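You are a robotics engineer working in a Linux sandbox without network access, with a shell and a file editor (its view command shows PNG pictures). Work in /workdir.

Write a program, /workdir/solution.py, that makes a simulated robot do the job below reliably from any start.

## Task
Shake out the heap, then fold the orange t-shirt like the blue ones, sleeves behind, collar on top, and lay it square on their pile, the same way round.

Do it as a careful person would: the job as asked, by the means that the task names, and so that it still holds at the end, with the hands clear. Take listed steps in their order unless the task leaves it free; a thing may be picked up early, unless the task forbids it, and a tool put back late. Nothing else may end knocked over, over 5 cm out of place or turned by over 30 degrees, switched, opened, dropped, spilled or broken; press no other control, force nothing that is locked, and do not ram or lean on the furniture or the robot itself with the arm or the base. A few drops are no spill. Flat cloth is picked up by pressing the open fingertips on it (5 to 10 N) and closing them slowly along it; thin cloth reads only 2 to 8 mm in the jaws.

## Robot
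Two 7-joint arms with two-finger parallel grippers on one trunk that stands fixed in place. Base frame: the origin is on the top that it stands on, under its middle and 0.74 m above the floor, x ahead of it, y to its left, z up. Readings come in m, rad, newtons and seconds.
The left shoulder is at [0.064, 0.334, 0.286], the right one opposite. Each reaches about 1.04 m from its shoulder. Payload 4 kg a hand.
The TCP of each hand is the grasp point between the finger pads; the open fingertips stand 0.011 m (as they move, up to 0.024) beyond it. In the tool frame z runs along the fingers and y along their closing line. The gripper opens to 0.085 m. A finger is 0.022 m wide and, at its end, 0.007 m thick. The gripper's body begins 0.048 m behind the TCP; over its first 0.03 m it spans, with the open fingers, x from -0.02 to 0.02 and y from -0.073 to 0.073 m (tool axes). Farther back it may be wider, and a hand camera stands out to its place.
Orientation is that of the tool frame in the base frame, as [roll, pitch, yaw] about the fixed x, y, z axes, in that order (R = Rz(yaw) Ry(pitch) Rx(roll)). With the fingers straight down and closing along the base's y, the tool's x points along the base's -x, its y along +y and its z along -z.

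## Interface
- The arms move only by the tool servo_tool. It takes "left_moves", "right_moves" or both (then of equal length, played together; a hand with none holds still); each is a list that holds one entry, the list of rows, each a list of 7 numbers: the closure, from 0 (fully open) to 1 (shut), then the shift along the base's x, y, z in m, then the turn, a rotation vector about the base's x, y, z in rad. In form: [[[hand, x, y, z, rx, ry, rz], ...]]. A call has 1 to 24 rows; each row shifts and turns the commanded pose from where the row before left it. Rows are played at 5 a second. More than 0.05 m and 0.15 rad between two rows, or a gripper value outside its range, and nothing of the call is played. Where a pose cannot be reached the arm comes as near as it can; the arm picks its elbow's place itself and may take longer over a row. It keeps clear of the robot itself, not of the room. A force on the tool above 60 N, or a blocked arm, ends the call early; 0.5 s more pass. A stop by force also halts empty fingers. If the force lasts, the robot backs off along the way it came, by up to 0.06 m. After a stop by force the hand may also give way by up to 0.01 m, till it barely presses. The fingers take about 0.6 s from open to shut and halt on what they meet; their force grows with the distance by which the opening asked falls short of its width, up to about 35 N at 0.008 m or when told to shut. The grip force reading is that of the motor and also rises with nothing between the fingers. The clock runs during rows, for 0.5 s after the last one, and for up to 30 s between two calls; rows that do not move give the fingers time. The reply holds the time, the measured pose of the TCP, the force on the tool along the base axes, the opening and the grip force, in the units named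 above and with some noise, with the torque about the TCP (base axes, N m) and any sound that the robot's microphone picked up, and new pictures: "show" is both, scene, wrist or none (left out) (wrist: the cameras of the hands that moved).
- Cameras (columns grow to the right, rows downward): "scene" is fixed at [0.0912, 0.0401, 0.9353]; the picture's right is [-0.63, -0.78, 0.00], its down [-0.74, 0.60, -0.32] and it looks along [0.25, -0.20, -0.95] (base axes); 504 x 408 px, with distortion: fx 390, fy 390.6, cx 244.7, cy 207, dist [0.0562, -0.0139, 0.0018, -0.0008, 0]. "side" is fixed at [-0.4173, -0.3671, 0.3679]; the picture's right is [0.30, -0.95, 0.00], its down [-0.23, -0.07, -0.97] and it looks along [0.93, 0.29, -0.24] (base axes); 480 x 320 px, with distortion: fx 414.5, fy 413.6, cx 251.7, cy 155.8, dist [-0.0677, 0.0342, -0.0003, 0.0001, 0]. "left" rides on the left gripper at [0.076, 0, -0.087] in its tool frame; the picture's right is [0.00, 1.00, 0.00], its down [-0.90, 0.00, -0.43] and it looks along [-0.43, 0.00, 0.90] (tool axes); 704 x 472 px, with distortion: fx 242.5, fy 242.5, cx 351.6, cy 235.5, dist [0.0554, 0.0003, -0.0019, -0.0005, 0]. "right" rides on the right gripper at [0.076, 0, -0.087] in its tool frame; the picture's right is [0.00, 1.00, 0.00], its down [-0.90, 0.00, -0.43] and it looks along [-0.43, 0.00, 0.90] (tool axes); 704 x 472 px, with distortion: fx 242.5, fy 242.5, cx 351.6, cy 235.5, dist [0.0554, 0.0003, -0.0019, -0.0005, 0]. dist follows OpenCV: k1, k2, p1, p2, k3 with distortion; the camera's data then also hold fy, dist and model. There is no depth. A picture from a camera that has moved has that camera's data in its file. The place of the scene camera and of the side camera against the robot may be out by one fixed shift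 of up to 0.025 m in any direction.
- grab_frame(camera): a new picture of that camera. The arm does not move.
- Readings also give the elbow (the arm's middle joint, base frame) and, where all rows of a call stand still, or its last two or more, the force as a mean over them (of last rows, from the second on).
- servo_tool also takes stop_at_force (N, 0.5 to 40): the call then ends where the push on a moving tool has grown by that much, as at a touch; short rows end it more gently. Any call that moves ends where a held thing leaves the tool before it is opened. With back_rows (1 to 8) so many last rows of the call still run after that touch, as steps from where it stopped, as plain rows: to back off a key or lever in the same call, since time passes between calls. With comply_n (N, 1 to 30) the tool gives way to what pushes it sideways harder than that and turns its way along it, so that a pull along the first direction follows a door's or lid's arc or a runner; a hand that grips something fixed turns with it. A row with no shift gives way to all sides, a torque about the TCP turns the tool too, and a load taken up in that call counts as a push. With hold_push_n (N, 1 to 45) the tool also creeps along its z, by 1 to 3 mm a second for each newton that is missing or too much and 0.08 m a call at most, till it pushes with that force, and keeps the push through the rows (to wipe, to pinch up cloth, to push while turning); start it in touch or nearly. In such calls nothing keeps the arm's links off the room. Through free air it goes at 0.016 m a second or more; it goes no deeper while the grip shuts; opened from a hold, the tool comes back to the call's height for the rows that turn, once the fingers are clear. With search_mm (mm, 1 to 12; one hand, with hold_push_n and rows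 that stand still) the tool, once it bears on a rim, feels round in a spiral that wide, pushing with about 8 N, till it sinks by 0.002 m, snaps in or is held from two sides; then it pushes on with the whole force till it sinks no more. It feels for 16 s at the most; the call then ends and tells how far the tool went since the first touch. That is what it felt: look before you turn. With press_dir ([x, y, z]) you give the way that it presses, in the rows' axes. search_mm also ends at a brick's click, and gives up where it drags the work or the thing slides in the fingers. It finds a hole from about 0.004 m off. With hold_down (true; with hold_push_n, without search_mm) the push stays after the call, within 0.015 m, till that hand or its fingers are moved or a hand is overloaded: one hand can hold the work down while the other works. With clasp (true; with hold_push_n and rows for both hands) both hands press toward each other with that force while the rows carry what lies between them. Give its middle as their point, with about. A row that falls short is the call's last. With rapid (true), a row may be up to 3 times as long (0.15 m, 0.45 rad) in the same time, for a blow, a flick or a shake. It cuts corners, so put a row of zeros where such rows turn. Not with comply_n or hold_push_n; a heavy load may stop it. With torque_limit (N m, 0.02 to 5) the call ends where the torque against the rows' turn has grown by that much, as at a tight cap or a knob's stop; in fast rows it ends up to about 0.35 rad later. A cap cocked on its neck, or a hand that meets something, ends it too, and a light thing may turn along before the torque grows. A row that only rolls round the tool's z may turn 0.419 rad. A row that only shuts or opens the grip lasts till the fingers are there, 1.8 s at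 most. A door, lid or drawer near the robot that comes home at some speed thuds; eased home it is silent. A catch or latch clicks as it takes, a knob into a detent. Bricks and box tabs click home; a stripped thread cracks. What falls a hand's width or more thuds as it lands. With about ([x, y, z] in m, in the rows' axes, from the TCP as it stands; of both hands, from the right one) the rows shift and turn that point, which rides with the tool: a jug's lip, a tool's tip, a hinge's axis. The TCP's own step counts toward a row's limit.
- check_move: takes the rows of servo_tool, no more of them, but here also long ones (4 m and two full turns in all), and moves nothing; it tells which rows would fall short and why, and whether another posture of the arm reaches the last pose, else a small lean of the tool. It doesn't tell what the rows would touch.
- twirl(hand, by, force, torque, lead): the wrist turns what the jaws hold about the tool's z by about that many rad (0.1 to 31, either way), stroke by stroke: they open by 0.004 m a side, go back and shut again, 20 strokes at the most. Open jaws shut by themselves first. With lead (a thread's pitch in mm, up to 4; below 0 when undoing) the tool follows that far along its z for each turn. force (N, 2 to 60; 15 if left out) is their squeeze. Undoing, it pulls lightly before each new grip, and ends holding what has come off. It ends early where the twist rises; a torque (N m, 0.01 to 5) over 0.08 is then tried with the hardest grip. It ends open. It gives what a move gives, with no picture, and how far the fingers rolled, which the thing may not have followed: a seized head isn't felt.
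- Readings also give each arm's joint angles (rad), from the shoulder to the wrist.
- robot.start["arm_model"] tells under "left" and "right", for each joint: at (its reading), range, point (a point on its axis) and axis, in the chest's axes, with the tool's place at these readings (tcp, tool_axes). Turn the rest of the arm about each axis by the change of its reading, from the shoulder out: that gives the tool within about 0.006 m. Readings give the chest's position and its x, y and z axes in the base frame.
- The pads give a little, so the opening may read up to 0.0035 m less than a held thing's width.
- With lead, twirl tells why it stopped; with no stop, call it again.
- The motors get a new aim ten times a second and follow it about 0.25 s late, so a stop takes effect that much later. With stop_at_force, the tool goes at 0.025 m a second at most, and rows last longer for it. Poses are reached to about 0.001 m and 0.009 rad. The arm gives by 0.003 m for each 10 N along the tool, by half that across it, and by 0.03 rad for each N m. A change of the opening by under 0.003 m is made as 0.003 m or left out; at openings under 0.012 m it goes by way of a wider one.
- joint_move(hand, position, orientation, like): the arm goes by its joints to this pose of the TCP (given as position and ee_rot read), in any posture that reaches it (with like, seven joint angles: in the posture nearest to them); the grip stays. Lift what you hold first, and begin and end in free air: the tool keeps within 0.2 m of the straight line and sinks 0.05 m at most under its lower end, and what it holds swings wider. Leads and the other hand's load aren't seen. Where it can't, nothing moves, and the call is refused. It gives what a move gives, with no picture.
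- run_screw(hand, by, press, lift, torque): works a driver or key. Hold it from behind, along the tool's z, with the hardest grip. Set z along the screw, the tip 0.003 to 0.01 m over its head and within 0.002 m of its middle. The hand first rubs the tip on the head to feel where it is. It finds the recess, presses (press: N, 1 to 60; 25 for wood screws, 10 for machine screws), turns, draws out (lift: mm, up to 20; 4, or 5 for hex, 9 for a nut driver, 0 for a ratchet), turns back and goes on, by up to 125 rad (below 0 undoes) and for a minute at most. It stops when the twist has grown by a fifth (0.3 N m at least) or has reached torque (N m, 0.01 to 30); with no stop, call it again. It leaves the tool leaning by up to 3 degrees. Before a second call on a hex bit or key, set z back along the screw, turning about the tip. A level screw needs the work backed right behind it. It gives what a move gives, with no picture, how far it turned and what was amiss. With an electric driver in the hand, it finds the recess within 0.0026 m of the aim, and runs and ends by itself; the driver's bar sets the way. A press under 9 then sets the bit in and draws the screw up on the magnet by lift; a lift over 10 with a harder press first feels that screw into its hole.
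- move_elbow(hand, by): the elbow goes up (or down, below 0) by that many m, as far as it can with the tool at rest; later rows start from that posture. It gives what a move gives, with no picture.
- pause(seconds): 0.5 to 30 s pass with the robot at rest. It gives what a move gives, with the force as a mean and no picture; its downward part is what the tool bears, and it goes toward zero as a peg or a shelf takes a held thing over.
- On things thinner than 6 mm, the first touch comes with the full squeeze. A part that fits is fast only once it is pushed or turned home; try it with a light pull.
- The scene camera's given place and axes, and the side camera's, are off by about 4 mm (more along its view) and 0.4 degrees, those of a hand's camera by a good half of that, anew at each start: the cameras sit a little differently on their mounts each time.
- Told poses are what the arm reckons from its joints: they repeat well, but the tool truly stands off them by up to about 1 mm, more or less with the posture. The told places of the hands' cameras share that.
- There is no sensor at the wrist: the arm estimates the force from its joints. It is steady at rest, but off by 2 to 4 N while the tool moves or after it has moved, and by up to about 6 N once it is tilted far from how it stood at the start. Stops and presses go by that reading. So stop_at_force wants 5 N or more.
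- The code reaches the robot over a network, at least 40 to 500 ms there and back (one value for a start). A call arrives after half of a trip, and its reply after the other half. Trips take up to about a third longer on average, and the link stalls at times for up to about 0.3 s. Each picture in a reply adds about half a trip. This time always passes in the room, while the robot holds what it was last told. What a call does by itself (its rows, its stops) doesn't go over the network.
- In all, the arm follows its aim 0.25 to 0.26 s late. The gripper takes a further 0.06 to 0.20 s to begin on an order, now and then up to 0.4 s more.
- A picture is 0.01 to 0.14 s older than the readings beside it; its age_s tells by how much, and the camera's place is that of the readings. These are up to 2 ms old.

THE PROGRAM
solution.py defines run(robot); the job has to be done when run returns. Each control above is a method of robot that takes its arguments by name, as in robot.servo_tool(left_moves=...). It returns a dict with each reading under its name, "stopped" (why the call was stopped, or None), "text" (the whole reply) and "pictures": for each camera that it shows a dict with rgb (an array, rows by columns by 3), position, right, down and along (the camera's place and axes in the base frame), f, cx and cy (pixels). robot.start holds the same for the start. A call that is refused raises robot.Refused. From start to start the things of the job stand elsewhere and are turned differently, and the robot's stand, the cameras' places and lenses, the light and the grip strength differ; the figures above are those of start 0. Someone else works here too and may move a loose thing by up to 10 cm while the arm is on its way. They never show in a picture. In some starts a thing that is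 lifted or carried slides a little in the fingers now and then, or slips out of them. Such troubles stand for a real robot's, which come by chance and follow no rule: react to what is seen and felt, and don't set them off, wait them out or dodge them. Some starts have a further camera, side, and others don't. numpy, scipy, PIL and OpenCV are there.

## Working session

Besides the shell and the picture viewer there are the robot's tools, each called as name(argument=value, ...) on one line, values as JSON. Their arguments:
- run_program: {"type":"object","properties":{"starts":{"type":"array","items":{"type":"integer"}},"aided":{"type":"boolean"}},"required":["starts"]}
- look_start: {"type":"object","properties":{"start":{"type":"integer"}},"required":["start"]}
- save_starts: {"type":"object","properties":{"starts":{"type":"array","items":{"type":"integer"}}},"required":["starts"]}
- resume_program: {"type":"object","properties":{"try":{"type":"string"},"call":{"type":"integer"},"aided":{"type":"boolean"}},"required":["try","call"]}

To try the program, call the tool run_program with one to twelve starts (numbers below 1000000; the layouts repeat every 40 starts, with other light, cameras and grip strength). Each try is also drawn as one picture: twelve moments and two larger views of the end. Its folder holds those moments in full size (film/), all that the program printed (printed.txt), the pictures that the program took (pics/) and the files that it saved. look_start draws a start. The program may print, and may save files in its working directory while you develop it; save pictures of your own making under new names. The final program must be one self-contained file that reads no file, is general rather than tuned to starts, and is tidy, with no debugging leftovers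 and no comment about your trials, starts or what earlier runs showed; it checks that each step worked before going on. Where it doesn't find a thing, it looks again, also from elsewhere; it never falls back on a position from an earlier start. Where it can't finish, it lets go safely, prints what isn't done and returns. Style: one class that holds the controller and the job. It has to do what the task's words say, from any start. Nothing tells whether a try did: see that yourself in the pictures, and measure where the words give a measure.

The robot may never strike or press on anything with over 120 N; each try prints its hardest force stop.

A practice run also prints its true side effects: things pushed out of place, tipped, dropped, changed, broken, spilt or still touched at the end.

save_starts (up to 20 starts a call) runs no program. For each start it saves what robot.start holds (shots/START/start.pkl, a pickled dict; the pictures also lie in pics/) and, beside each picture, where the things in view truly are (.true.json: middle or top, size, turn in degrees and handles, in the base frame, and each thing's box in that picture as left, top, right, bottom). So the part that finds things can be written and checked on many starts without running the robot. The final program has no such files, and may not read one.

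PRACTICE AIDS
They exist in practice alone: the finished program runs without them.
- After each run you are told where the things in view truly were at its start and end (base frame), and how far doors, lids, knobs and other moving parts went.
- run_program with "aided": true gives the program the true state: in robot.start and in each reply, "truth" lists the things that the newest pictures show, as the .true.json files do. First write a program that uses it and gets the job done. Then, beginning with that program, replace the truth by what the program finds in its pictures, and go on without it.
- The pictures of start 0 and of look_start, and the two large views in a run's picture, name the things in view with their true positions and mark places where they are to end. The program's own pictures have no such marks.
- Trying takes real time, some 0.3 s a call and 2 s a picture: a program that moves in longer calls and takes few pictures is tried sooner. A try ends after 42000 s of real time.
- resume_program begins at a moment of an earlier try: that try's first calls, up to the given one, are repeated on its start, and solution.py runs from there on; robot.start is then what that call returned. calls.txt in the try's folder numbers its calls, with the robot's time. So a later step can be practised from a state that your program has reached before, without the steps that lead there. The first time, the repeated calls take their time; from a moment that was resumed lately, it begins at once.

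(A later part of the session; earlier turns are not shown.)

View /workdir/v/a.png

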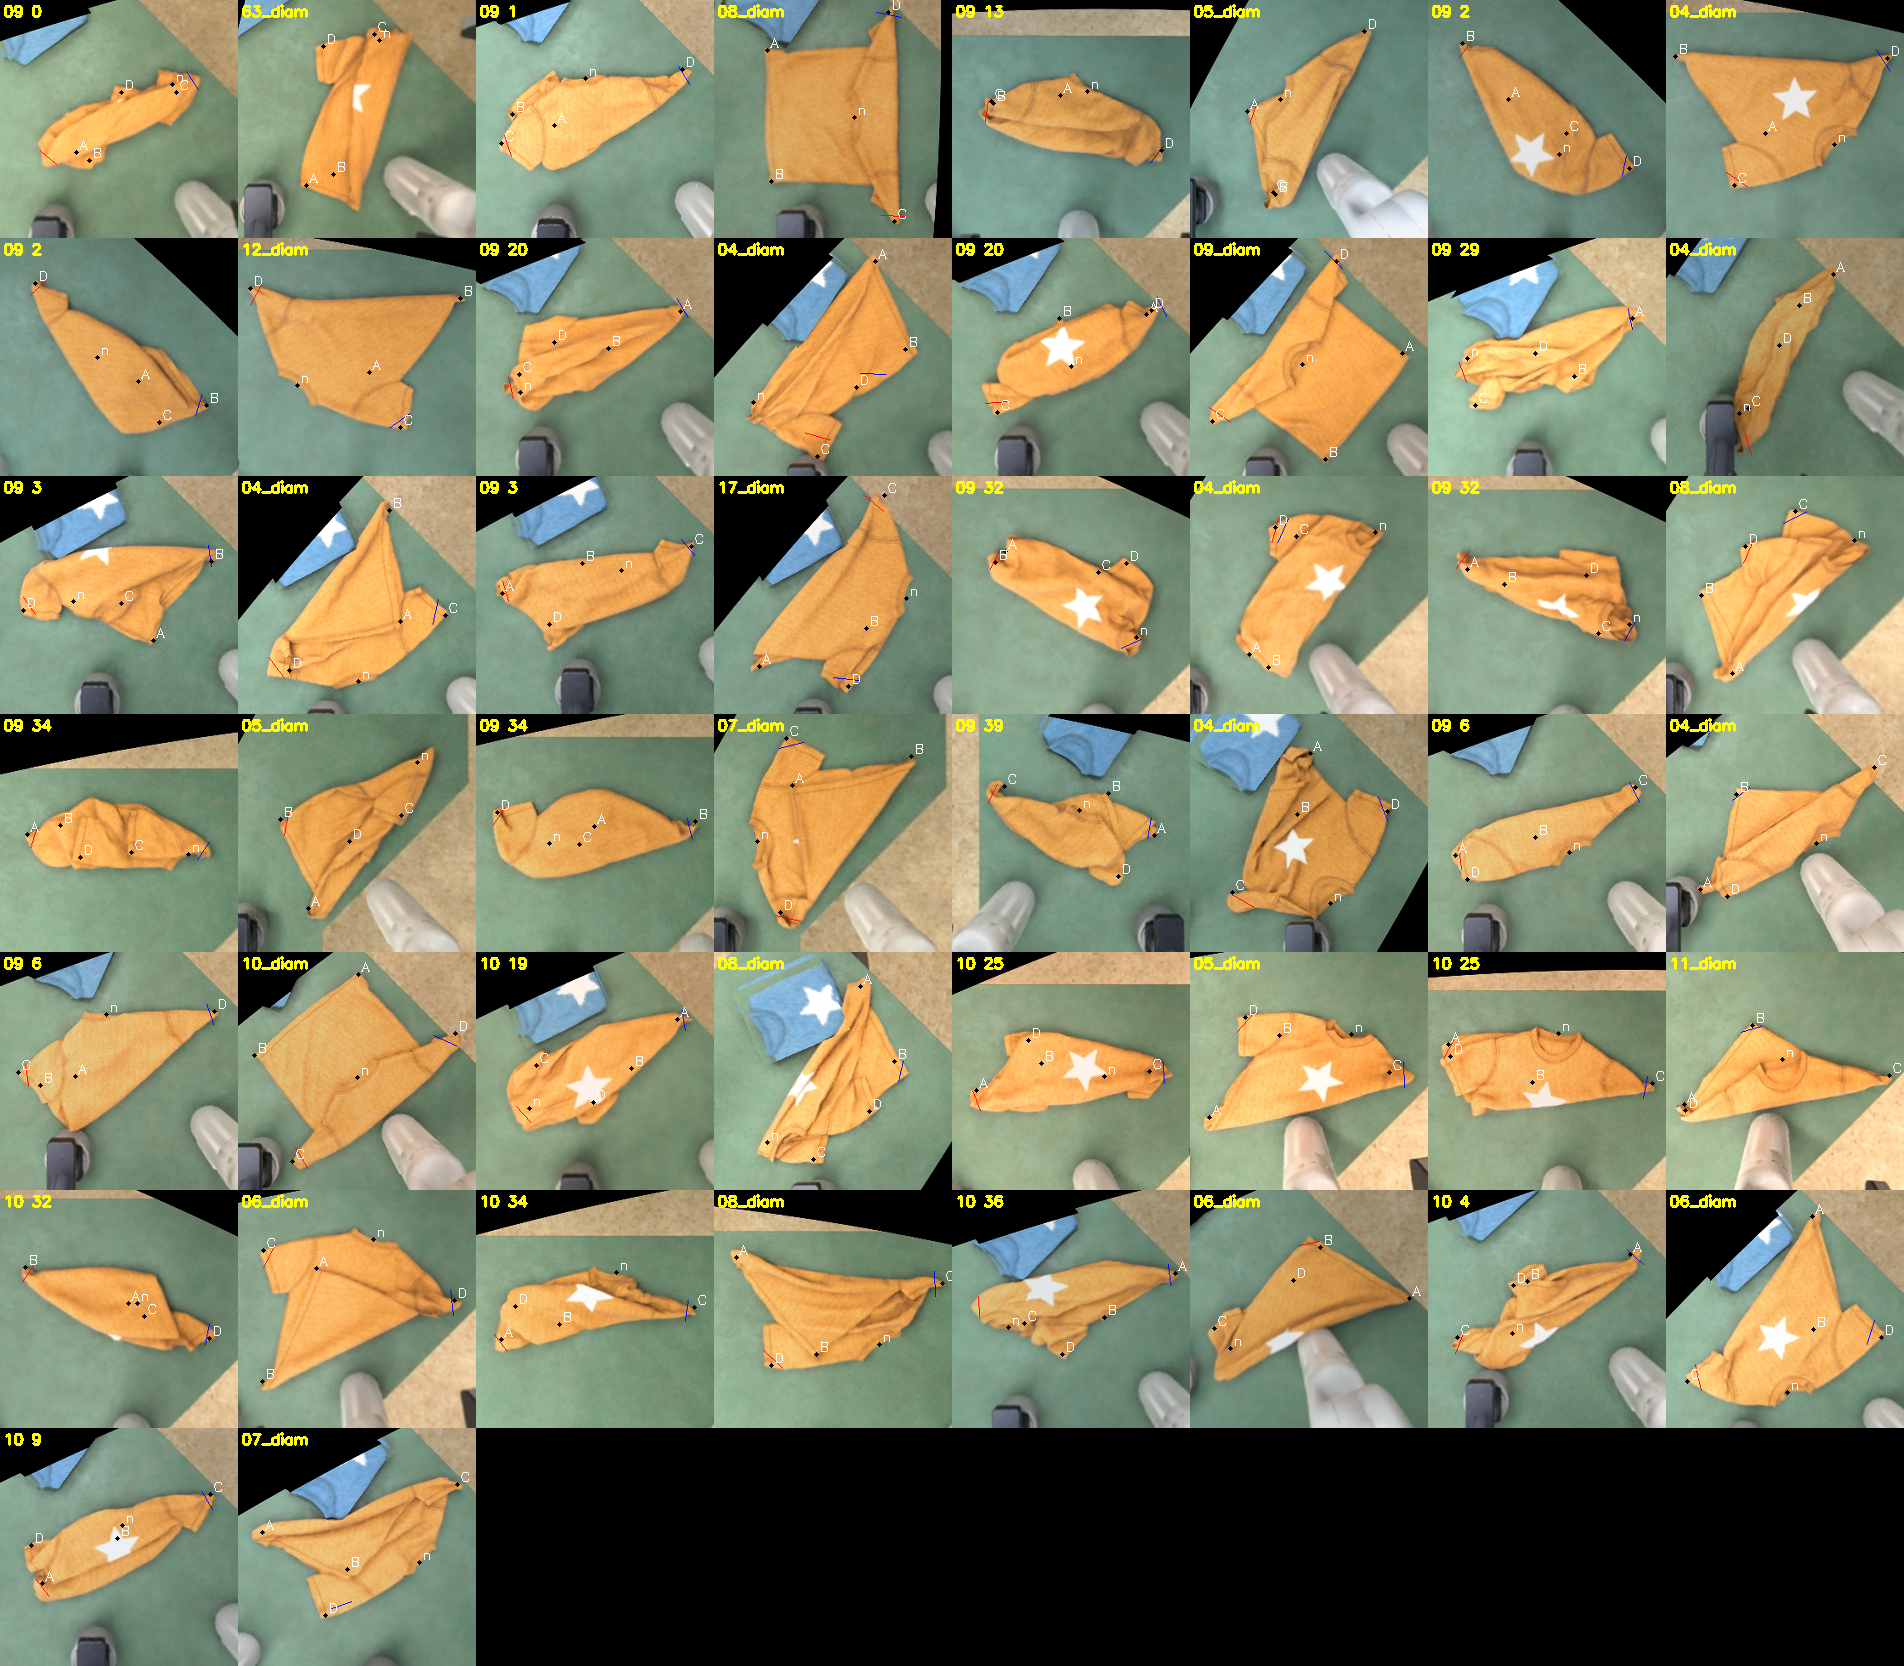

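```bash
cd /workdir; ls; wc -l dev/p/*.py dev/dbg.py; cat dev/dbg.py
```

```text
dev
pics
runs
shots
solution.py
start0
v
  248 dev/p/1_head.py
  266 dev/p/2_motion.py
  334 dev/p/3_vision.py
  180 dev/p/4_plan.py
  169 dev/p/5_hand.py
  288 dev/p/6_job.py
  131 dev/dbg.py
 1616 total


import time, pickle, traceback
CAP = 6000
MOCK = False
class Stop(Exception): pass
class Spy:
    def __init__(s, robot, owner): s.robot, s.owner, s.start, s.Refused, s.n = robot, owner, robot.start, robot.Refused, 0
    def __getattr__(s, k):
        def call(**kw):
            s.n += 1
            o = s.owner
            try: r = getattr(s.robot, k)(**kw)
            except s.Refused as e: o.log("    REFUSED", k, str(e)[:200]); o.hist.append((k, kw, {})); raise
            o.hist.append((k, kw, {a: b for a, b in r.items() if a != "pictures"}))
            for t in r.get("truth") or []:
                if "orange" in t["name"]: o.truth = t
            if r.get("stopped"): o.log("    stopped:", r["stopped"][:90], [r[h + "_force"] for h in HANDS])
            m = re.search(r"(left|right) hand out of reach.*", r.get("text", ""))
            if m: o.log("    short row:", m[1], m[0][m[0].index("(row"):][:110], r[m[1] + "_joint angles"])
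            if k == "move_elbow": o.log("    move_elbow", kw["hand"], o.reading[kw["hand"] + "_joint angles"], o.reading[kw["hand"] + "_elbow"], "->", r[kw["hand"] + "_joint angles"], r[kw["hand"] + "_elbow"], round(r["t"] - o.reading["t"], 1))
            if k == "joint_move": o.log("    joint_move", kw["hand"], np.round(kw["like"], 2), r[kw["hand"] + "_joint angles"])
            if k == "grab_frame": o.pic = r["pictures"][kw["camera"]]["rgb"]
            return r
        return call
def px(p): i = (np.asarray(p) - GRID[0, 0]) / CELL; return (int(699 - i[1]), int(499 - i[0]))
class Dbg(ShirtFolder):
    def __init__(s, robot):
        s.f = open("log.txt", "w"); s.t0 = time.time(); s.hist = []; s.n = 0; s.truth = None; s.tag = "heap"; s.im = None; s.raw = robot; s.stacks = 0
        super().__init__(Spy(robot, s))
    def log(s, *a): print(*a, file=s.f, flush=True)
    def say(s, tag):
        L = s.reading
        s.log(f"[{L['t']:.0f}s {time.time()-s.t0:.0f} #{s.robot.n}] {tag}", *[f"{h[0]} {np.round(L[h+'_position'],3).tolist()} F{L[h+'_force']} w{L[h+'_grip_width']}" for h in HANDS])
    def save(s, bgr, tag):
        s.n += 1; s.file = f"m{s.n:02d}_{tag}.png"; cv2.imwrite(s.file, bgr)
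    def snap(s, tag):
        if MOCK: s.raw.shot(tag); s.save(s.raw.film[-1], "s" + tag); return
        cam = "side" if "side" in s.robot.start["pictures"] else "scene"
        s.save(s.robot.grab_frame(camera=cam)["pictures"][cam]["rgb"][..., ::-1], "s" + tag)
    def play(s, ways, **kw):
        goal = {h: np.array(w[-1]) for h, w in ways.items()}
        r = super().play(ways, **kw)
        for h in goal:
            m = s.measured(h); e = norm(m[XYZ] - goal[h][XYZ]); a = (rotation(m) * rotation(goal[h]).inv()).magnitude()
            if not r and (e > .007 or a > .08): s.log("    SHORT", h, round(e, 3), round(a, 2), goal[h].round(2), s.reading[h + "_joint angles"])
        return r
    def route(s, ways, start=None, fixed_end=False):
        r = super().route(ways, start, fixed_end)
        if start is None and not fixed_end and r[0] > 12: s.log("    route cost", round(r[0], 1))
        return r
    def look(s, expected=None, height=None):
        c = super().look(expected, height); s.say("looked " + s.tag)
        s.im = c.view.rgb[::-1, ::-1, ::-1].copy(); s.save(s.im, s.tag); s.top = s.file
        t = s.truth
        if t: s.log("   truth", {k: np.round(t[k], 3).tolist() for k in ("own_corners", "neck", "lies_open", "top_z") if k in t}, "area", round(area(c.mask), 3), "star", round(area(c.star), 4))
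        pickle.dump(s.hist, open("hist.pkl", "wb"))
        if time.time() - s.t0 > CAP + {"side": 600, "end": 1500}.get(s.tag, 0): raise Stop
        return c
    def survey(s):
        super().survey(); s.say("surveyed"); s.log("   table", round(area(s.edge_distance > 0), 3))
        np.save("edge.npy", s.edge_distance.astype("f2"))
    def find_pile(s, near):
        r = super().find_pile(near)
        if s.pile: s.log("   pile", s.pile.centre.round(3), np.degrees(heading(s.pile.collar)).round(1), s.pile.size.round(3), r)
        return r
    def plan(s, spots, choices, ways):
        t = time.time(); p = super().plan(spots, choices, ways)
        s.log(f"   plan {p.cost:.1f} ({time.time()-t:.1f}s)", [q.point.round(3).tolist() for q in spots], p.spots and {h[0]: p.grasps[h][:6].round(2).tolist() for h in p.spots}, (p.choice.end.round(2).tolist(), int(np.degrees(heading(p.choice.drag))), int(p.choice.side)) if isinstance(p.choice, Lay) else "")
        return p
    def pinch(s, cloth, plan):
        if plan.spots and s.im is not None:
            for h, q in plan.spots.items():
                g = plan.grasps[h]; m = g[XY] + s.sweep(q, g); j = left_of(towards(g[YAW])) * q.gap / 2
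                cv2.line(s.im, px(m - j), px(m + j), (0, 0, 255) if h == "left" else (255, 0, 0), 1)
            cv2.imwrite(s.top, s.im)
        super().pinch(cloth, plan); s.say("pinched")
    def still_there(s, cloth, hand, point):
        r = super().still_there(cloth, hand, point)
        if not r: s.log("    ALARM"); s.save(s.view(hand).rgb[::-1, ::-1, ::-1], "moved")
        return r
    def stretch(s, limit):
        a = norm(s.at["left"][XY] - s.at["right"][XY]); r = super().stretch(limit); s.say(f"stretched {a:.3f} -> {r:.3f}"); return r
    def offers(s, cloth):
        o = list(super().offers(cloth)); s.log("   offers", [(NAME[h], round(c)) for c, h, _ in o], "diameter", round(cdist(cloth.outline, cloth.outline).max(), 3)); return o
    def lay(s, cloth, hold, plan):
        s.tag = NAME[hold]; s.log("  LAY", s.tag, round(plan.cost, 1), (plan.choice.end.round(2).tolist(), int(np.degrees(heading(plan.choice.drag))), int(plan.choice.side)))
        return super().lay(cloth, hold, plan)
    def recognise(s, cloth, drag):
        r = super().recognise(cloth, drag); s.log("   shape", round(float(r.match), 2), r.face_up, "corners", r.corners is not None, "cuffs", r.cuffs is not None); return r
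    def fit_flat(s, cloth, collar):
        r = super().fit_flat(cloth, collar); x = local(r.hem, r.ahead, cloth.points)[:, 0]
        s.log("   flat", r.hem.round(3), np.degrees(heading(r.ahead)).round(1), round(r.share, 2), round(x.min(), 3), round(x.max(), 3)); return r
    def fit_strip(s, cloth, flat):
        r = super().fit_strip(cloth, flat); q = local(r.hem, r.ahead, cloth.points)
        s.log("   strip", r.hem.round(3), np.degrees(heading(r.ahead)).round(1), round(r.share, 2), q.min(0).round(3), q.max(0).round(3), [round(np.ptp(q[abs(q[:, 1] - y) < .004, 0]), 3) for y in (.03, .12, .21, .3, .35) if y < q[:, 1].max()]); return r
    def can_fold(s, *a): r = super().can_fold(*a); s.log("   can fold", r); return r
    def fold_sides(s, *a): s.tag = "side"; return super().fold_sides(*a)
    def stack(s, *a): s.tag = "end"; s.stacks += 1; return super().stack(*a)
    def wrists(s, tag):
        for h in HANDS: s.save(s.robot.grab_frame(camera=h)["pictures"][h]["rgb"][..., ::-1], "w" + tag + h[0])
    def follow(s, ways, step=0.047):
        if s.tag != "end" or step != .033: return super().follow(ways, step)
        s.log("   path", {h: local(s.pile.centre, s.pile.collar, w[:, XY]).round(3).tolist() for h, w in ways.items()})
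        s.snap("hang"); s.wrists("hang"); s.say("hang"); s.hem()
        super().follow({h: w[:2] for h, w in ways.items()}, step); s.snap("mid"); s.wrists("mid"); s.say("mid"); s.hem()
        super().follow({h: w[2:] for h, w in ways.items()}, step); s.snap("down"); s.say("down"); s.hem()
    def hem(s):
        if s.truth: P = np.array(s.truth["own_corners"] + [s.truth["neck"]]); s.log("   on pile", np.c_[local(s.pile.centre, s.pile.collar, P[:, :2]), P[:, 2]].round(3).tolist(), s.truth["top_z"])
    def leave_stack(s):
        iron = (s.stacks + int(abs(s.robot.start["left_position"][1]) * 1e4)) % 2; s.log("   iron", iron)
        if not iron: return super().leave_stack()
        steps = ((0, .001, .011), (.001, .002, .022), (.002, .002, .022), (.015, .002, .022), (.03, .002, .022), (.045, .004, .022), (.055, .02, .03), (.06, .06, .04), (.06, .1, .04))
        s.play({h: [moved(s.at[h], s.at[h][XY] + d * s.pile.collar, s.at[h][Z] + z, gap=g) for d, z, g in steps] for h in HANDS})
    def is_neat(s, cloth):
        r = super().is_neat(cloth); q = local(s.pile.centre, s.pile.collar, cloth.points); s.hem(); s.snap("end")
        s.log("STACK", "OK" if r else "BAD", np.percentile(q, (0, 1, 99, 100), axis=0).round(3).T.tolist())
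        if time.time() - s.t0 > CAP - 900 or s.stacks >= 3: raise Stop
        return False
    def do_job(s):
        try: super().do_job()
        except Setback as e: s.say("SETBACK " + str(e)[:80]); s.tag = "again"; raise
        except Stop: raise
        except Exception: s.log(traceback.format_exc()); s.tag = "again"; raise
NAME = {BY_ONE_TIP: "rope", BY_THE_ENDS: "diam", BY_THE_SLEEVES: "sleeves", BY_THE_HEM: "flat", TO_CHANGE_HANDS: "swap", BY_THE_SHOULDERS: "back"}
def run(robot):
    e = Dbg(robot)
    try: e.work()
    except Stop: pass
    except Exception: e.log(traceback.format_exc()); print("error")
    pickle.dump(e.hist, open("hist.pkl", "wb")); e.say("end")
```

```bash
cd /workdir; cat dev/p/1_*.py dev/p/2_*.py
```

```text
"""Shake out a heaped t-shirt, fold it like the ones on the pile and lay it on them.

The heap is drawn out by its ends, then laid down by the sleeves and by the hem till it
lies flat and face down. Its sides are folded in. Hung from its shoulders, it is then
laid on the pile hem first, out to the far edge and back, so that the collar ends on top.
"""
import itertools
import re
from collections import namedtuple

import cv2
import numpy as np
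from numpy.linalg import norm
from scipy import ndimage
from scipy.spatial.distance import cdist
from scipy.spatial.transform import Rotation

# The arms. Lengths are in m and angles in rad, in the base frame.
HANDS = ("left", "right")
ORDERS = (HANDS, HANDS[::-1])
OTHER = {"left": "right", "right": "left"}
SIDE = {"left": 1, "right": -1}
SHOULDER = {hand: np.array([0.06, 0.33 * SIDE[hand], 0.2857]) for hand in HANDS}
UPPER_ARM, FOREARM, HAND = 0.4208, 0.3143, 0.3095
OPEN = 0.085
HELD = 0.0012
YAW_RANGE = 2.65
IMPOSSIBLE = 120
TIME_LIMIT = 1200

# A pose is the TCP's place, the heading of the hand camera's side, the tilt of the
# wrist from the vertical as a vector along the table, and the opening of the jaws.
XY, XYZ, Z, YAW, LEAN, GAP = slice(0, 2), slice(0, 3), 2, 3, slice(4, 6), 6
LEANS = np.array([lean for lean in itertools.product(np.arange(-7, 8) * 0.13, repeat=2)
                  if norm(lean) < 0.95])

# Balls that cover a hand: towards its camera, across the jaws, towards the wrist, radius.
HAND_BALLS = np.array([
    (0, 0, 0, 0.018), (0, 0.03, 0.05, 0.026), (0, -0.03, 0.05, 0.026), (0, 0, 0.09, 0.042),
    (0, 0, 0.14, 0.042), (0, 0, 0.2, 0.04), (0, 0, 0.255, 0.043), (0, 0, 0.31, 0.058),
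    (0.078, 0, 0.095, 0.025), (0.055, 0.022, 0.165, 0.028), (0.055, -0.022, 0.165, 0.028)])
ARM_RADII = np.r_[HAND_BALLS[:, 3], 0.046, 0.05, 0.056, 0.08, 0.058, 0.054, 0.05, 0.05]
IN_HAND, IN_UPPER_ARM = slice(0, len(HAND_BALLS)), slice(-3, None)

# Balls that cover the camera post and the foot of each arm: x, y, z, radius.
POST = np.array([(0, 0, 0.02, 0.046)]
                + [(x, 0, 0.09, 0.025) for x in np.arange(-0.09, 0.07, 0.0375)]
                + [(-0.28 * (z - 0.1), 0, z, 0.024) for z in np.arange(0.14, 0.85, 0.05)])
FEET = np.array([(*SHOULDER[hand][XY], z, radius) for hand in HANDS
                 for z, radius in ((0.04, 0.05), (0.11, 0.05), (0.18, 0.05), (0.2857, 0.065))])
STAND = np.r_[POST, FEET]
UPRIGHTS = np.array([(0, 0), SHOULDER["left"][XY], SHOULDER["right"][XY]])

# The shirt lying flat, x across it and y from the hem to the collar.
HALF_WIDTH, LENGTH, STAR = 0.157, 0.42, np.array([0.0, 0.265])
HALF_OUTLINE = [(HALF_WIDTH, 0), (HALF_WIDTH, 0.255), (0.19, 0.248), (0.225, 0.335),
                (0.125, 0.385), (0.048, LENGTH), (0.02, 0.405)]
OUTLINE = np.array(HALF_OUTLINE + [(-x, y) for x, y in HALF_OUTLINE[::-1]])
CORNERS = np.array([(-HALF_WIDTH, 0), (HALF_WIDTH, 0)])
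CUFFS = np.array([(-0.215, 0.315), (0.215, 0.315)])
FOLD_LINE = 0.091
PILE_HEIGHT = 0.042

# Pictures are redrawn as seen from above, on this grid.
CELL = 0.002
GRID = np.stack(np.meshgrid(np.arange(-0.2, 0.8, CELL), np.arange(-0.7, 0.7, CELL),
                            indexing="ij"), -1)
UPRIGHT_DISTANCE = norm(GRID[..., None, :] - UPRIGHTS, axis=-1).min(-1)

# A place to pinch and the heading from it out of the cloth. At a tip the jaws close
# across that heading. At an edge they close along it, and only the outer finger moves.
Spot = namedtuple("Spot", "point out at_edge gap")
View = namedtuple("View", "rgb warmth seen table orange blue white")
Cloth = namedtuple("Cloth", "mask points outline star view")
Pile = namedtuple("Pile", "centre collar size")
Shape = namedtuple("Shape", "match face_up corners cuffs")
Flat = namedtuple("Flat", "hem ahead share")
Plan = namedtuple("Plan", "cost spots grasps choice")

# Where hands end a drag, its direction, and 1 or -1 as the first point is left or right.
Lay = namedtuple("Lay", "end drag side")
Laid = namedtuple("Laid", "hold lay")

# A way to hold the shirt and drag it down. It gives the most distance between the hands,
# the length that hangs, how far the held tips point ahead, and the sides allowed with their
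# costs. The rest is in the lay's axes, for side 1: the boxes that need free table (half
# width, front, rear, weight), and the pairs of points to be pinched later. These are tips
# unless the way out of their edge is given. If handed, the first is the left hand's.
Hold = namedtuple("Hold", "span drop splay sides boxes pairs")
Pair = namedtuple("Pair", "first second out handed", defaults=(None, False))
BY_ONE_TIP = Hold(
    0.0, 0.46, 1.57, sides=((1, 0),),
    boxes=((0.05, -0.05, -0.3, 0.1), (0.05, -0.33, -0.47, 0.3)),
    pairs=(Pair((0, 0), (0, -0.44)), Pair((0.04, 0), (0.04, -0.35)),
           Pair((-0.04, 0), (-0.04, -0.35))))
BY_THE_ENDS = Hold(
    0.48, 0.27, 0.0, sides=((1, 0), (-1, 0)),
    boxes=((0.23, 0.01, -0.1, 0.03), (0.13, -0.14, -0.29, 0.05)),
    pairs=(Pair((-0.22, -0.02), (0.1, -0.27)), Pair((-0.1, -0.27), (0.22, -0.02))))
BY_THE_SLEEVES = Hold(
    0.44, 0.3, 0.0, sides=((1, 0), (-1, 4)),
    boxes=((0.21, 0.01, -0.04, 0.02), (0.15, -0.08, -0.22, 0.03), (0.16, -0.27, -0.32, 0.2)),
    pairs=(Pair((-0.135, -0.27), (0.135, -0.27), (0, -1), True),))
BY_THE_HEM = Hold(
    0.305, 0.4, 0.8, sides=((-1, 0),),
    boxes=((0.1, 0.02, -0.37, 0.3), (0.155, 0.02, -0.33, 0.06), (0.21, -0.25, -0.32, 0.02),
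           (0.05, -0.395, -0.395, 0.3)),
    pairs=(Pair((0.13, 0), (0.175, -0.28), (1, 0)), Pair((-0.13, 0), (-0.175, -0.28), (-1, 0)),
           Pair((-0.072, -0.352), (0.072, -0.352), (0, -1), True)))
TO_CHANGE_HANDS = Hold(
    0.305, 0.4, 0.8, sides=((1, 2), (-1, 0)),
    boxes=((0.15, 0.02, -0.08, 0.2), (0.15, -0.12, -0.3, 0.02), (0.05, -0.38, -0.38, 0.02)),
    pairs=(Pair((-0.135, 0), (0.135, 0), (0, 1), True),))
BY_THE_SHOULDERS = Hold(
    0.15, 0.41, None, sides=((1, 0),),
    boxes=((0.1, 0.04, -0.38, 0.3), (0.15, 0, -0.38, 0.03)),
    pairs=(Pair((0.12, -0.06), (0.12, -0.36), (1, 0)), Pair((-0.12, -0.06), (-0.12, -0.36), (-1, 0)),
           Pair((-0.072, 0), (0.072, 0), (0, 1), True)))


class Setback(Exception):
    """A step did not have the effect that the next one needs."""


def wrap(angle):
    return (angle + np.pi) % (2 * np.pi) - np.pi


def unit(vector):
    return vector / np.maximum(norm(vector, axis=-1, keepdims=True), 1e-9)


def heading(vector):
    return np.arctan2(vector[..., 1], vector[..., 0])


def bearing(line):
    """The heading of a line from the right hand to the left, with no jump unless they cross."""
    return np.pi / 2 + wrap(heading(line) - np.pi / 2)


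def towards(angle):
    return np.stack([np.cos(angle), np.sin(angle)], -1)


def left_of(vector):
    return np.stack([-vector[..., 1], vector[..., 0]], -1)


def place(origin, ahead, points):
    """Base coordinates of points given as (to the right, ahead) from an origin."""
    points = np.asarray(points, float)
    return origin + points[..., 1:] * ahead - points[..., :1] * left_of(ahead)


def local(origin, ahead, points):
    """The inverse of place."""
    offset = points - origin
    return np.stack([-(offset * left_of(ahead)).sum(-1), (offset * ahead).sum(-1)], -1)


def excess(amount, scale):
    """A penalty for the part of an amount that lies above zero."""
    return (np.maximum(amount, 0) / scale) ** 2


def tangle(left, right):
    """A penalty for arms that come close, seen from above, with hands at these places."""
    shares = np.array([[0.4], [0.6], [0.8], [1]])
    left, right = (SHOULDER[hand][XY] + shares * (at[..., None, :] - SHOULDER[hand][XY])
                   for hand, at in zip(HANDS, (left, right)))
    return excess(0.125 - norm(left[..., None, :] - right[..., None, :, :], axis=-1)
                  .min((-1, -2)), 0.02)


def lookup(image, points):
    """The values of an image on the grid at places on the table."""
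    index = np.rint((points - GRID[0, 0]) / CELL).astype(int)
    index = np.clip(index, 0, np.array(GRID.shape[:2]) - 1)
    return image[index[..., 0], index[..., 1]]


def disc(radius):
    return cv2.getStructuringElement(cv2.MORPH_ELLIPSE, (2 * round(radius / CELL) + 1,) * 2)


def grown(mask, radius):
    return cv2.dilate(mask.astype(np.uint8), disc(radius)) > 0


def despeckled(mask, radius):
    return cv2.morphologyEx(mask.astype(np.uint8), cv2.MORPH_OPEN, disc(radius)) > 0


def largest(mask):
    labels, count = ndimage.label(mask)
    return labels == 1 + np.argmax(np.bincount(labels.ravel())[1:]) if count else mask


def hull(mask):
    filled = np.zeros(mask.shape, np.uint8)
    if mask.any():
        cv2.fillConvexPoly(filled, cv2.convexHull(cv2.findNonZero(mask.astype(np.uint8))), 1)
    return filled > 0


def area(mask):
    return np.count_nonzero(mask) * CELL ** 2


def pose(xy, z, yaw=0.0, lean=(0, 0), gap=OPEN):
    return np.r_[xy, z, yaw, lean, gap]


def moved(start, xy=None, z=None, yaw=None, lean=None, gap=None):
    """A copy of a pose, or of many, with some parts replaced."""
    result = np.array(start, float)
    for part, value in ((XY, xy), (Z, z), (YAW, yaw), (LEAN, lean), (GAP, gap)):
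        if value is not None:
            result[..., part] = value
    return result


def rotation(poses):
    yaw, lean = poses[..., YAW, None], poses[..., LEAN]
    tilt = Rotation.from_rotvec(np.concatenate([left_of(lean), 0 * yaw], -1))
    return tilt * Rotation.from_rotvec(yaw * [0, 0, 1]) * Rotation.from_rotvec([np.pi, 0, 0])


def fingertip(gap):
    """How far the fingertips stand beyond the TCP at an opening."""
    return np.sqrt(0.057 ** 2 - (gap / 2 - 0.006) ** 2) - 0.0327



def subdivided(starts, ways, step, turn):
    """Poses from the starts through the ways, no more than a step and a turn apart."""
    full = {hand: np.vstack([starts[hand], way]) for hand, way in ways.items()}
    counts = 0
    for way in full.values():
        change = np.diff(way, axis=0)
        tilt = norm(change[:, LEAN], axis=1)
        swing = np.hypot(abs(change[:, YAW]) + 0.45 * tilt, tilt)
        counts = np.maximum(counts, np.maximum(norm(change[:, XYZ], axis=1) / step, swing / turn))
    times = np.concatenate([index + np.linspace(0, 1, int(count) + 2)[1:]
                            for index, count in enumerate(counts)])
    return {hand: np.stack([np.interp(times, np.arange(len(way)), column) for column in way.T], 1)
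            for hand, way in full.items()}


class ShirtFolder:
    """Drives both arms through the job."""

    def __init__(self, robot):
        self.robot = robot
        self.reading = robot.start
        self.at = {hand: self.measured(hand) for hand in HANDS}
        self.tint = {}
        self.edge_distance = np.ones(GRID.shape[:2])
        self.ease = None
        self.pile = None
        self.places = {}
        self.shapes = self.folded_shapes()
        self.centre = None
        self.lays = []
        self.last = None
        self.setbacks = 0
        self.random = np.random.default_rng(0)

    # The model of the arms

    @staticmethod
    def limbs(hand, poses):
        """The centres of the balls that cover an arm with its elbow up."""
        lean, yaw = poses[..., LEAN], poses[..., YAW]
        tilt = norm(lean, axis=-1, keepdims=True)
        up = np.concatenate([lean * np.sinc(tilt / np.pi), np.cos(tilt)], -1)
        out = np.stack([np.cos(yaw), np.sin(yaw), 0 * yaw], -1)
        out -= (out * up).sum(-1, keepdims=True) / (1 + up[..., 2:]) * (up + [0, 0, 1])
        axes = np.stack([out, np.cross(up, out), up], -2)
        wrist = poses[..., XYZ] + HAND * up
        reach = norm(wrist - SHOULDER[hand], axis=-1, keepdims=True)
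        ray = (wrist - SHOULDER[hand]) / reach
        along = np.minimum((UPPER_ARM ** 2 - FOREARM ** 2 + reach ** 2) / (2 * reach), UPPER_ARM)
        elbow = (SHOULDER[hand] + ray * along
                 + unit([0, 0, 1] - ray * ray[..., 2:]) * np.sqrt(UPPER_ARM ** 2 - along ** 2))
        arm = ([wrist + (elbow - wrist) * share for share in (0.25, 0.5, 0.75, 1)]
               + [elbow + (SHOULDER[hand] - elbow) * share for share in (0.2, 0.4, 0.6, 0.8)])
        return np.concatenate([poses[..., None, XYZ] + HAND_BALLS[:, :3] @ axes,
                               np.stack(arm, -2)], -2)

    def strain(self, hand, poses):
        """How near each pose brings an arm to its limits, the stand or the room around."""
        balls = self.limbs(hand, poses)
        tip, wrist, elbow = balls[:, 0], balls[:, 7], balls[:, -5]
        reach = norm(wrist - SHOULDER[hand], axis=1)
        bend = np.arccos(np.clip((unit(wrist - elbow) * unit(tip - wrist)).sum(1), -1, 1))
        arm = wrist[:, XY] - SHOULDER[hand][XY]
        twist = poses[:, YAW] - heading(arm)
        gaps = (cdist(balls.reshape(-1, 3), STAND[:, :3]).reshape(len(poses), -1, len(STAND))
                - ARM_RADII[:, None] - STAND[:, 3])
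        own = (norm(balls[:, :4, None] - balls[:, None, IN_UPPER_ARM], axis=-1)
               - ARM_RADII[:4, None] - ARM_RADII[IN_UPPER_ARM])
        gap = np.min([gaps[:, IN_HAND].min((1, 2)), gaps[:, :, :len(POST)].min((1, 2)),
                      own.min((1, 2)), (balls[:, 3:, 2] - ARM_RADII[3:]).min(1)], 0)
        in_plan = balls[:, IN_HAND, XY]
        astray = ARM_RADII[IN_HAND] + np.minimum(
            -lookup(self.edge_distance, in_plan) - 0.035,
            norm(in_plan - SHOULDER[hand][XY], axis=-1) - 0.46)
        return (excess(0.265 - reach, 0.006) + excess(reach - 0.7, 0.008)
                + excess(bend - 1.9, 0.04) + excess(abs(twist) - YAW_RANGE, 0.1)
                + excess(0.17 - norm(arm, axis=1), 0.02) + excess(abs(heading(arm)) - 1.7, 0.1)
                + excess(0.028 - gap, 0.007) + excess(0.012 - gap, 0.0007)
                + excess(astray.max(1), 0.007))

    def crowding(self, left, right):
        """How near the arms come to each other, for each pair of their poses."""
        distances = cdist(self.limbs("left", left).reshape(-1, 3),
                          self.limbs("right", right).reshape(-1, 3))
        gap = (distances.reshape(len(left), len(ARM_RADII), len(right), -1)
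               - ARM_RADII[:, None, None] - ARM_RADII).min((1, 3))
        crossing = np.minimum(tangle(left[:, None, XY], right[:, XY]), 12)
        return excess(0.035 - gap, 0.008) + excess(0.012 - gap, 0.0007) + crossing

    def ease_map(self, hand):
        """The least strain of a hand over the table, coarsely, at three heights."""
        places = GRID[::10, ::10].reshape(-1, 2)
        outward = unit(places - SHOULDER[hand][XY])
        poses = np.zeros((len(places), 7))
        maps = []
        for z in (0.03, 0.22, 0.42):
            costs = [3 * tilt ** 2 + self.strain(hand, moved(
                poses, places, z, heading(outward) + turn, outward * tilt))
                for tilt in np.arange(-0.8, 0.7, 0.16) for turn in (-1.5, 1.5)]
            coarse = np.minimum(np.min(costs, 0), 30).reshape(GRID[::10, ::10].shape[:2])
            maps.append(ndimage.map_coordinates(
                coarse, np.indices(GRID.shape[:2]) / 10, order=1, mode="nearest"))
        return maps

    # Moving

    def measured(self, hand):
        place_now = np.array(self.reading[hand + "_position"], float)
        turn = Rotation.from_euler("xyz", self.reading[hand + "_ee_rot"])
        up = -turn.apply([0, 0, 1])
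        lean = unit(up[XY]) * np.arccos(np.clip(up[Z], -1, 1))
        yaw = heading((Rotation.from_rotvec(np.r_[-left_of(lean), 0]) * turn).apply([1, 0, 0]))
        rough = (heading(place_now + HAND * up - SHOULDER[hand])
                 - SIDE[hand] * self.reading[hand + "_joint angles"][6])
        gap = 0.0 if self.reading[hand + "_grip_width"] < 0.012 else OPEN
        return pose(place_now[XY], place_now[Z], rough + wrap(yaw - rough), lean, gap)

    def holds(self, hand):
        return self.at[hand][GAP] == 0 and self.reading[hand + "_grip_width"] > HELD

    def route(self, ways, start=None, fixed_end=False):
        """Lean the hands along their ways so that the arms reach and keep clear.

        The leans given in the ways are wishes. Returns the cost and the new ways.
        """
        start = start or self.at
        ways = subdivided(start, ways, 0.14, 0.8)
        count = len(next(iter(ways.values())))
        options, costs = {}, {}
        for hand in HANDS:
            options[hand], costs[hand] = [start[hand][None]], [np.zeros(1)]
            for index in range(count):
                wish = ways[hand][index] if hand in ways else start[hand]
                if hand not in ways or (fixed_end and index == count - 1):
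                    poses = wish[None]
                else:
                    poses = moved(np.tile(wish, (len(LEANS), 1)), lean=LEANS + wish[LEAN])
                cost = self.strain(hand, poses) + 3 * ((poses - wish) ** 2).sum(1)
                best = np.argsort(cost)[:14]
                options[hand].append(poses[best])
                costs[hand].append(cost[best])
        total, links = np.zeros(1), []
        for index in range(1, count + 1):
            left, right = (8 * cdist(options[hand][index][:, LEAN],
                                     options[hand][index - 1][:, LEAN]) ** 2 for hand in HANDS)
            steps = left[:, None, :, None] + right[None, :, None, :]
            steps = steps.reshape(-1, len(total)) + total
            here = (self.crowding(options["left"][index], options["right"][index])
                    + costs["left"][index][:, None] + costs["right"][index])
            links.append(steps.argmin(1))
            total = steps.min(1) + here.ravel()
        state, chosen = total.argmin(), {hand: [] for hand in HANDS}
        for index in range(count, 0, -1):
            for hand, pick in zip(HANDS, divmod(state, len(options["right"][index]))):
                chosen[hand].insert(0, options[hand][index][pick])
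            state = links[index - 1][state]
        return total.min() / np.sqrt(count), {hand: np.array(chosen[hand]) for hand in ways}

    def play(self, ways, step=0.047, **options):
        """Move hands through lists of poses. Returns why they did not arrive, if so.

        A call ends at a row that falls short; the rest is played from where the hands are.
        """
        if step > 0.05:
            options["rapid"] = True
        patience, left_over = 5, True
        while left_over:
            ways = subdivided(self.at, ways, step, 0.42 if step > 0.05 else 0.14)
            moves = {}
            for hand, way in ways.items():
                part = np.vstack([self.at[hand], way[:24]])
                turns = (rotation(part[1:]) * rotation(part[:-1]).inv()).as_rotvec()
                rows = np.c_[np.clip(1 - part[1:, GAP] / OPEN, 0, 1),
                             np.diff(part[:, XYZ], axis=0), turns]
                moves[hand + "_moves"] = [rows.tolist()]
            self.reading = self.robot.servo_tool(**moves, **options)
            short = re.search(r"out of reach.*?row (\d+)", self.reading["text"])
            done = int(short[1]) if short else len(rows)
            aims = {hand: way[done - 1] for hand, way in ways.items()}
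            self.at.update(aims)
            self.take_stock(bool(short or self.reading["stopped"]))
            if self.reading["stopped"]:
                return self.reading["stopped"]
            ways = {hand: way[done:] for hand, way in ways.items()}
            left_over = len(next(iter(ways.values())))
            if short:
                patience -= 1
                miss = max(norm(self.at[hand][XYZ] - aims[hand][XYZ]) for hand in ways)
                if not patience or miss > (0.04 if left_over else 0.012):
                    return "an arm cannot go that way"
                self.raise_elbows()
        return None

    def take_stock(self, cut_short=False):
        """Adopt the measured poses, except where the commanded one is only loaded."""
        for hand, aim in self.at.items():
            now = self.measured(hand)
            loaded = aim[GAP] == 0 or aim[Z] < 0.075
            if cut_short or not loaded or norm(now[XYZ] - aim[XYZ]) > 0.009:
                self.at[hand] = moved(now, gap=aim[GAP])

    def move(self, ways, **options):
        """Play ways that have to run to their end and must not lose what is held."""
        holding = [hand for hand in ways if self.holds(hand) and ways[hand][-1][GAP] == 0]
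        stopped = self.play(ways, **options)
        if stopped:
            raise Setback(stopped)
        if not all(self.holds(hand) for hand in holding):
            raise Setback("the shirt slipped from the fingers")

    def arc(self, hand, goal, turning, tuck, height, leader):
        """A way round the shoulder, drawn in to `tuck`, after the leader's if there is one."""
        ends = np.array([self.at[hand], goal])
        arms = ends[:, XY] - SHOULDER[hand][XY]
        shares = np.linspace(0, 1, 7)
        if leader:
            shares = np.clip(np.linspace(0, 1.6, 10) - 0.6 * (hand != leader), 0, 1)
        radii = np.interp(shares, (0, 1), norm(arms, axis=1))
        radii -= np.maximum(radii - tuck, 0) * np.interp(shares, (0, 0.3, 0.7, 1), (0, 1, 1, 0))
        angles = np.interp(shares, (0, 1), heading(arms))
        way = ends[0] + shares[:, None] * (goal - ends[0])
        return np.vstack([moved(
            way, SHOULDER[hand][XY] + radii[:, None] * towards(angles), np.maximum(way[:, Z], height),
            angles + np.interp(shares, turning, ends[:, YAW] - heading(arms)), gap=goal[GAP]), goal])

    def travel(self, goals, fixed_end=True):
        """Bring empty hands to poses by the least strained of some arcs, or by the next best."""
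        arcs = list(itertools.product(((0, 1), (0, 0.4), (0.6, 1)), (1.0, 0.33), (0.17, 0.33),
                                      (None, *goals) if len(goals) == 2 else (None,)))
        for _ in range(3):
            self.raise_elbows()
            plans = []
            for arc in arcs:
                cost, ways = self.route({hand: self.arc(hand, goal, *arc)
                                         for hand, goal in goals.items()}, fixed_end=fixed_end)
                plans.append((cost + 0.1 * len(plans), arc, ways))
                if min(plan[0] for plan in plans) < 2 + 0.5 * len(plans):
                    break
            _, arc, ways = min(plans, key=lambda plan: plan[0])
            stopped = self.play(ways, step=0.11)
            if not stopped:
                return
            arcs.remove(arc)
        raise Setback(stopped)

    def raise_elbows(self):
        """Undo the drift of the elbows from their upright planes, with the hands at rest."""
        for hand in HANDS:
            if norm(self.limbs(hand, self.at[hand])[-5] - self.reading[hand + "_elbow"]) > 0.06:
                try:
                    self.reading = self.robot.move_elbow(hand=hand, by=0.2)
                except self.robot.Refused:
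                    continue
                self.take_stock()

    def square_arm(self, hand):
        """Unwind the joints of an arm, in free air, to the posture that the model assumes."""
        if abs(self.reading[hand + "_joint angles"][2]) < 0.3:
            return
        here = self.at[hand]
        balls = self.limbs(hand, here) - SHOULDER[hand]
        arm = heading(balls[7])
        here = moved(here, yaw=np.clip(here[YAW], arm - 2.8, arm + 2.8))
        upper, fore, tool = (np.arctan2(link[XY] @ towards(arm), link[Z]) for link in
                             (balls[-5], balls[7] - balls[-5], balls[0] - balls[7]))
        like = [-SIDE[hand] * arm, upper, 0, wrap(fore - upper), 0, wrap(tool - fore),
                SIDE[hand] * (arm - here[YAW])]
        try:
            self.reading = self.robot.joint_move(
                hand=hand, position=here[XYZ].tolist(), like=[float(q) for q in like],
                orientation=rotation(here).as_euler("xyz").tolist())
        except self.robot.Refused:
            return
        self.take_stock()

    @staticmethod
    def parked(hand):
        return pose((0.36, 0.5 * SIDE[hand]), 0.33)
```

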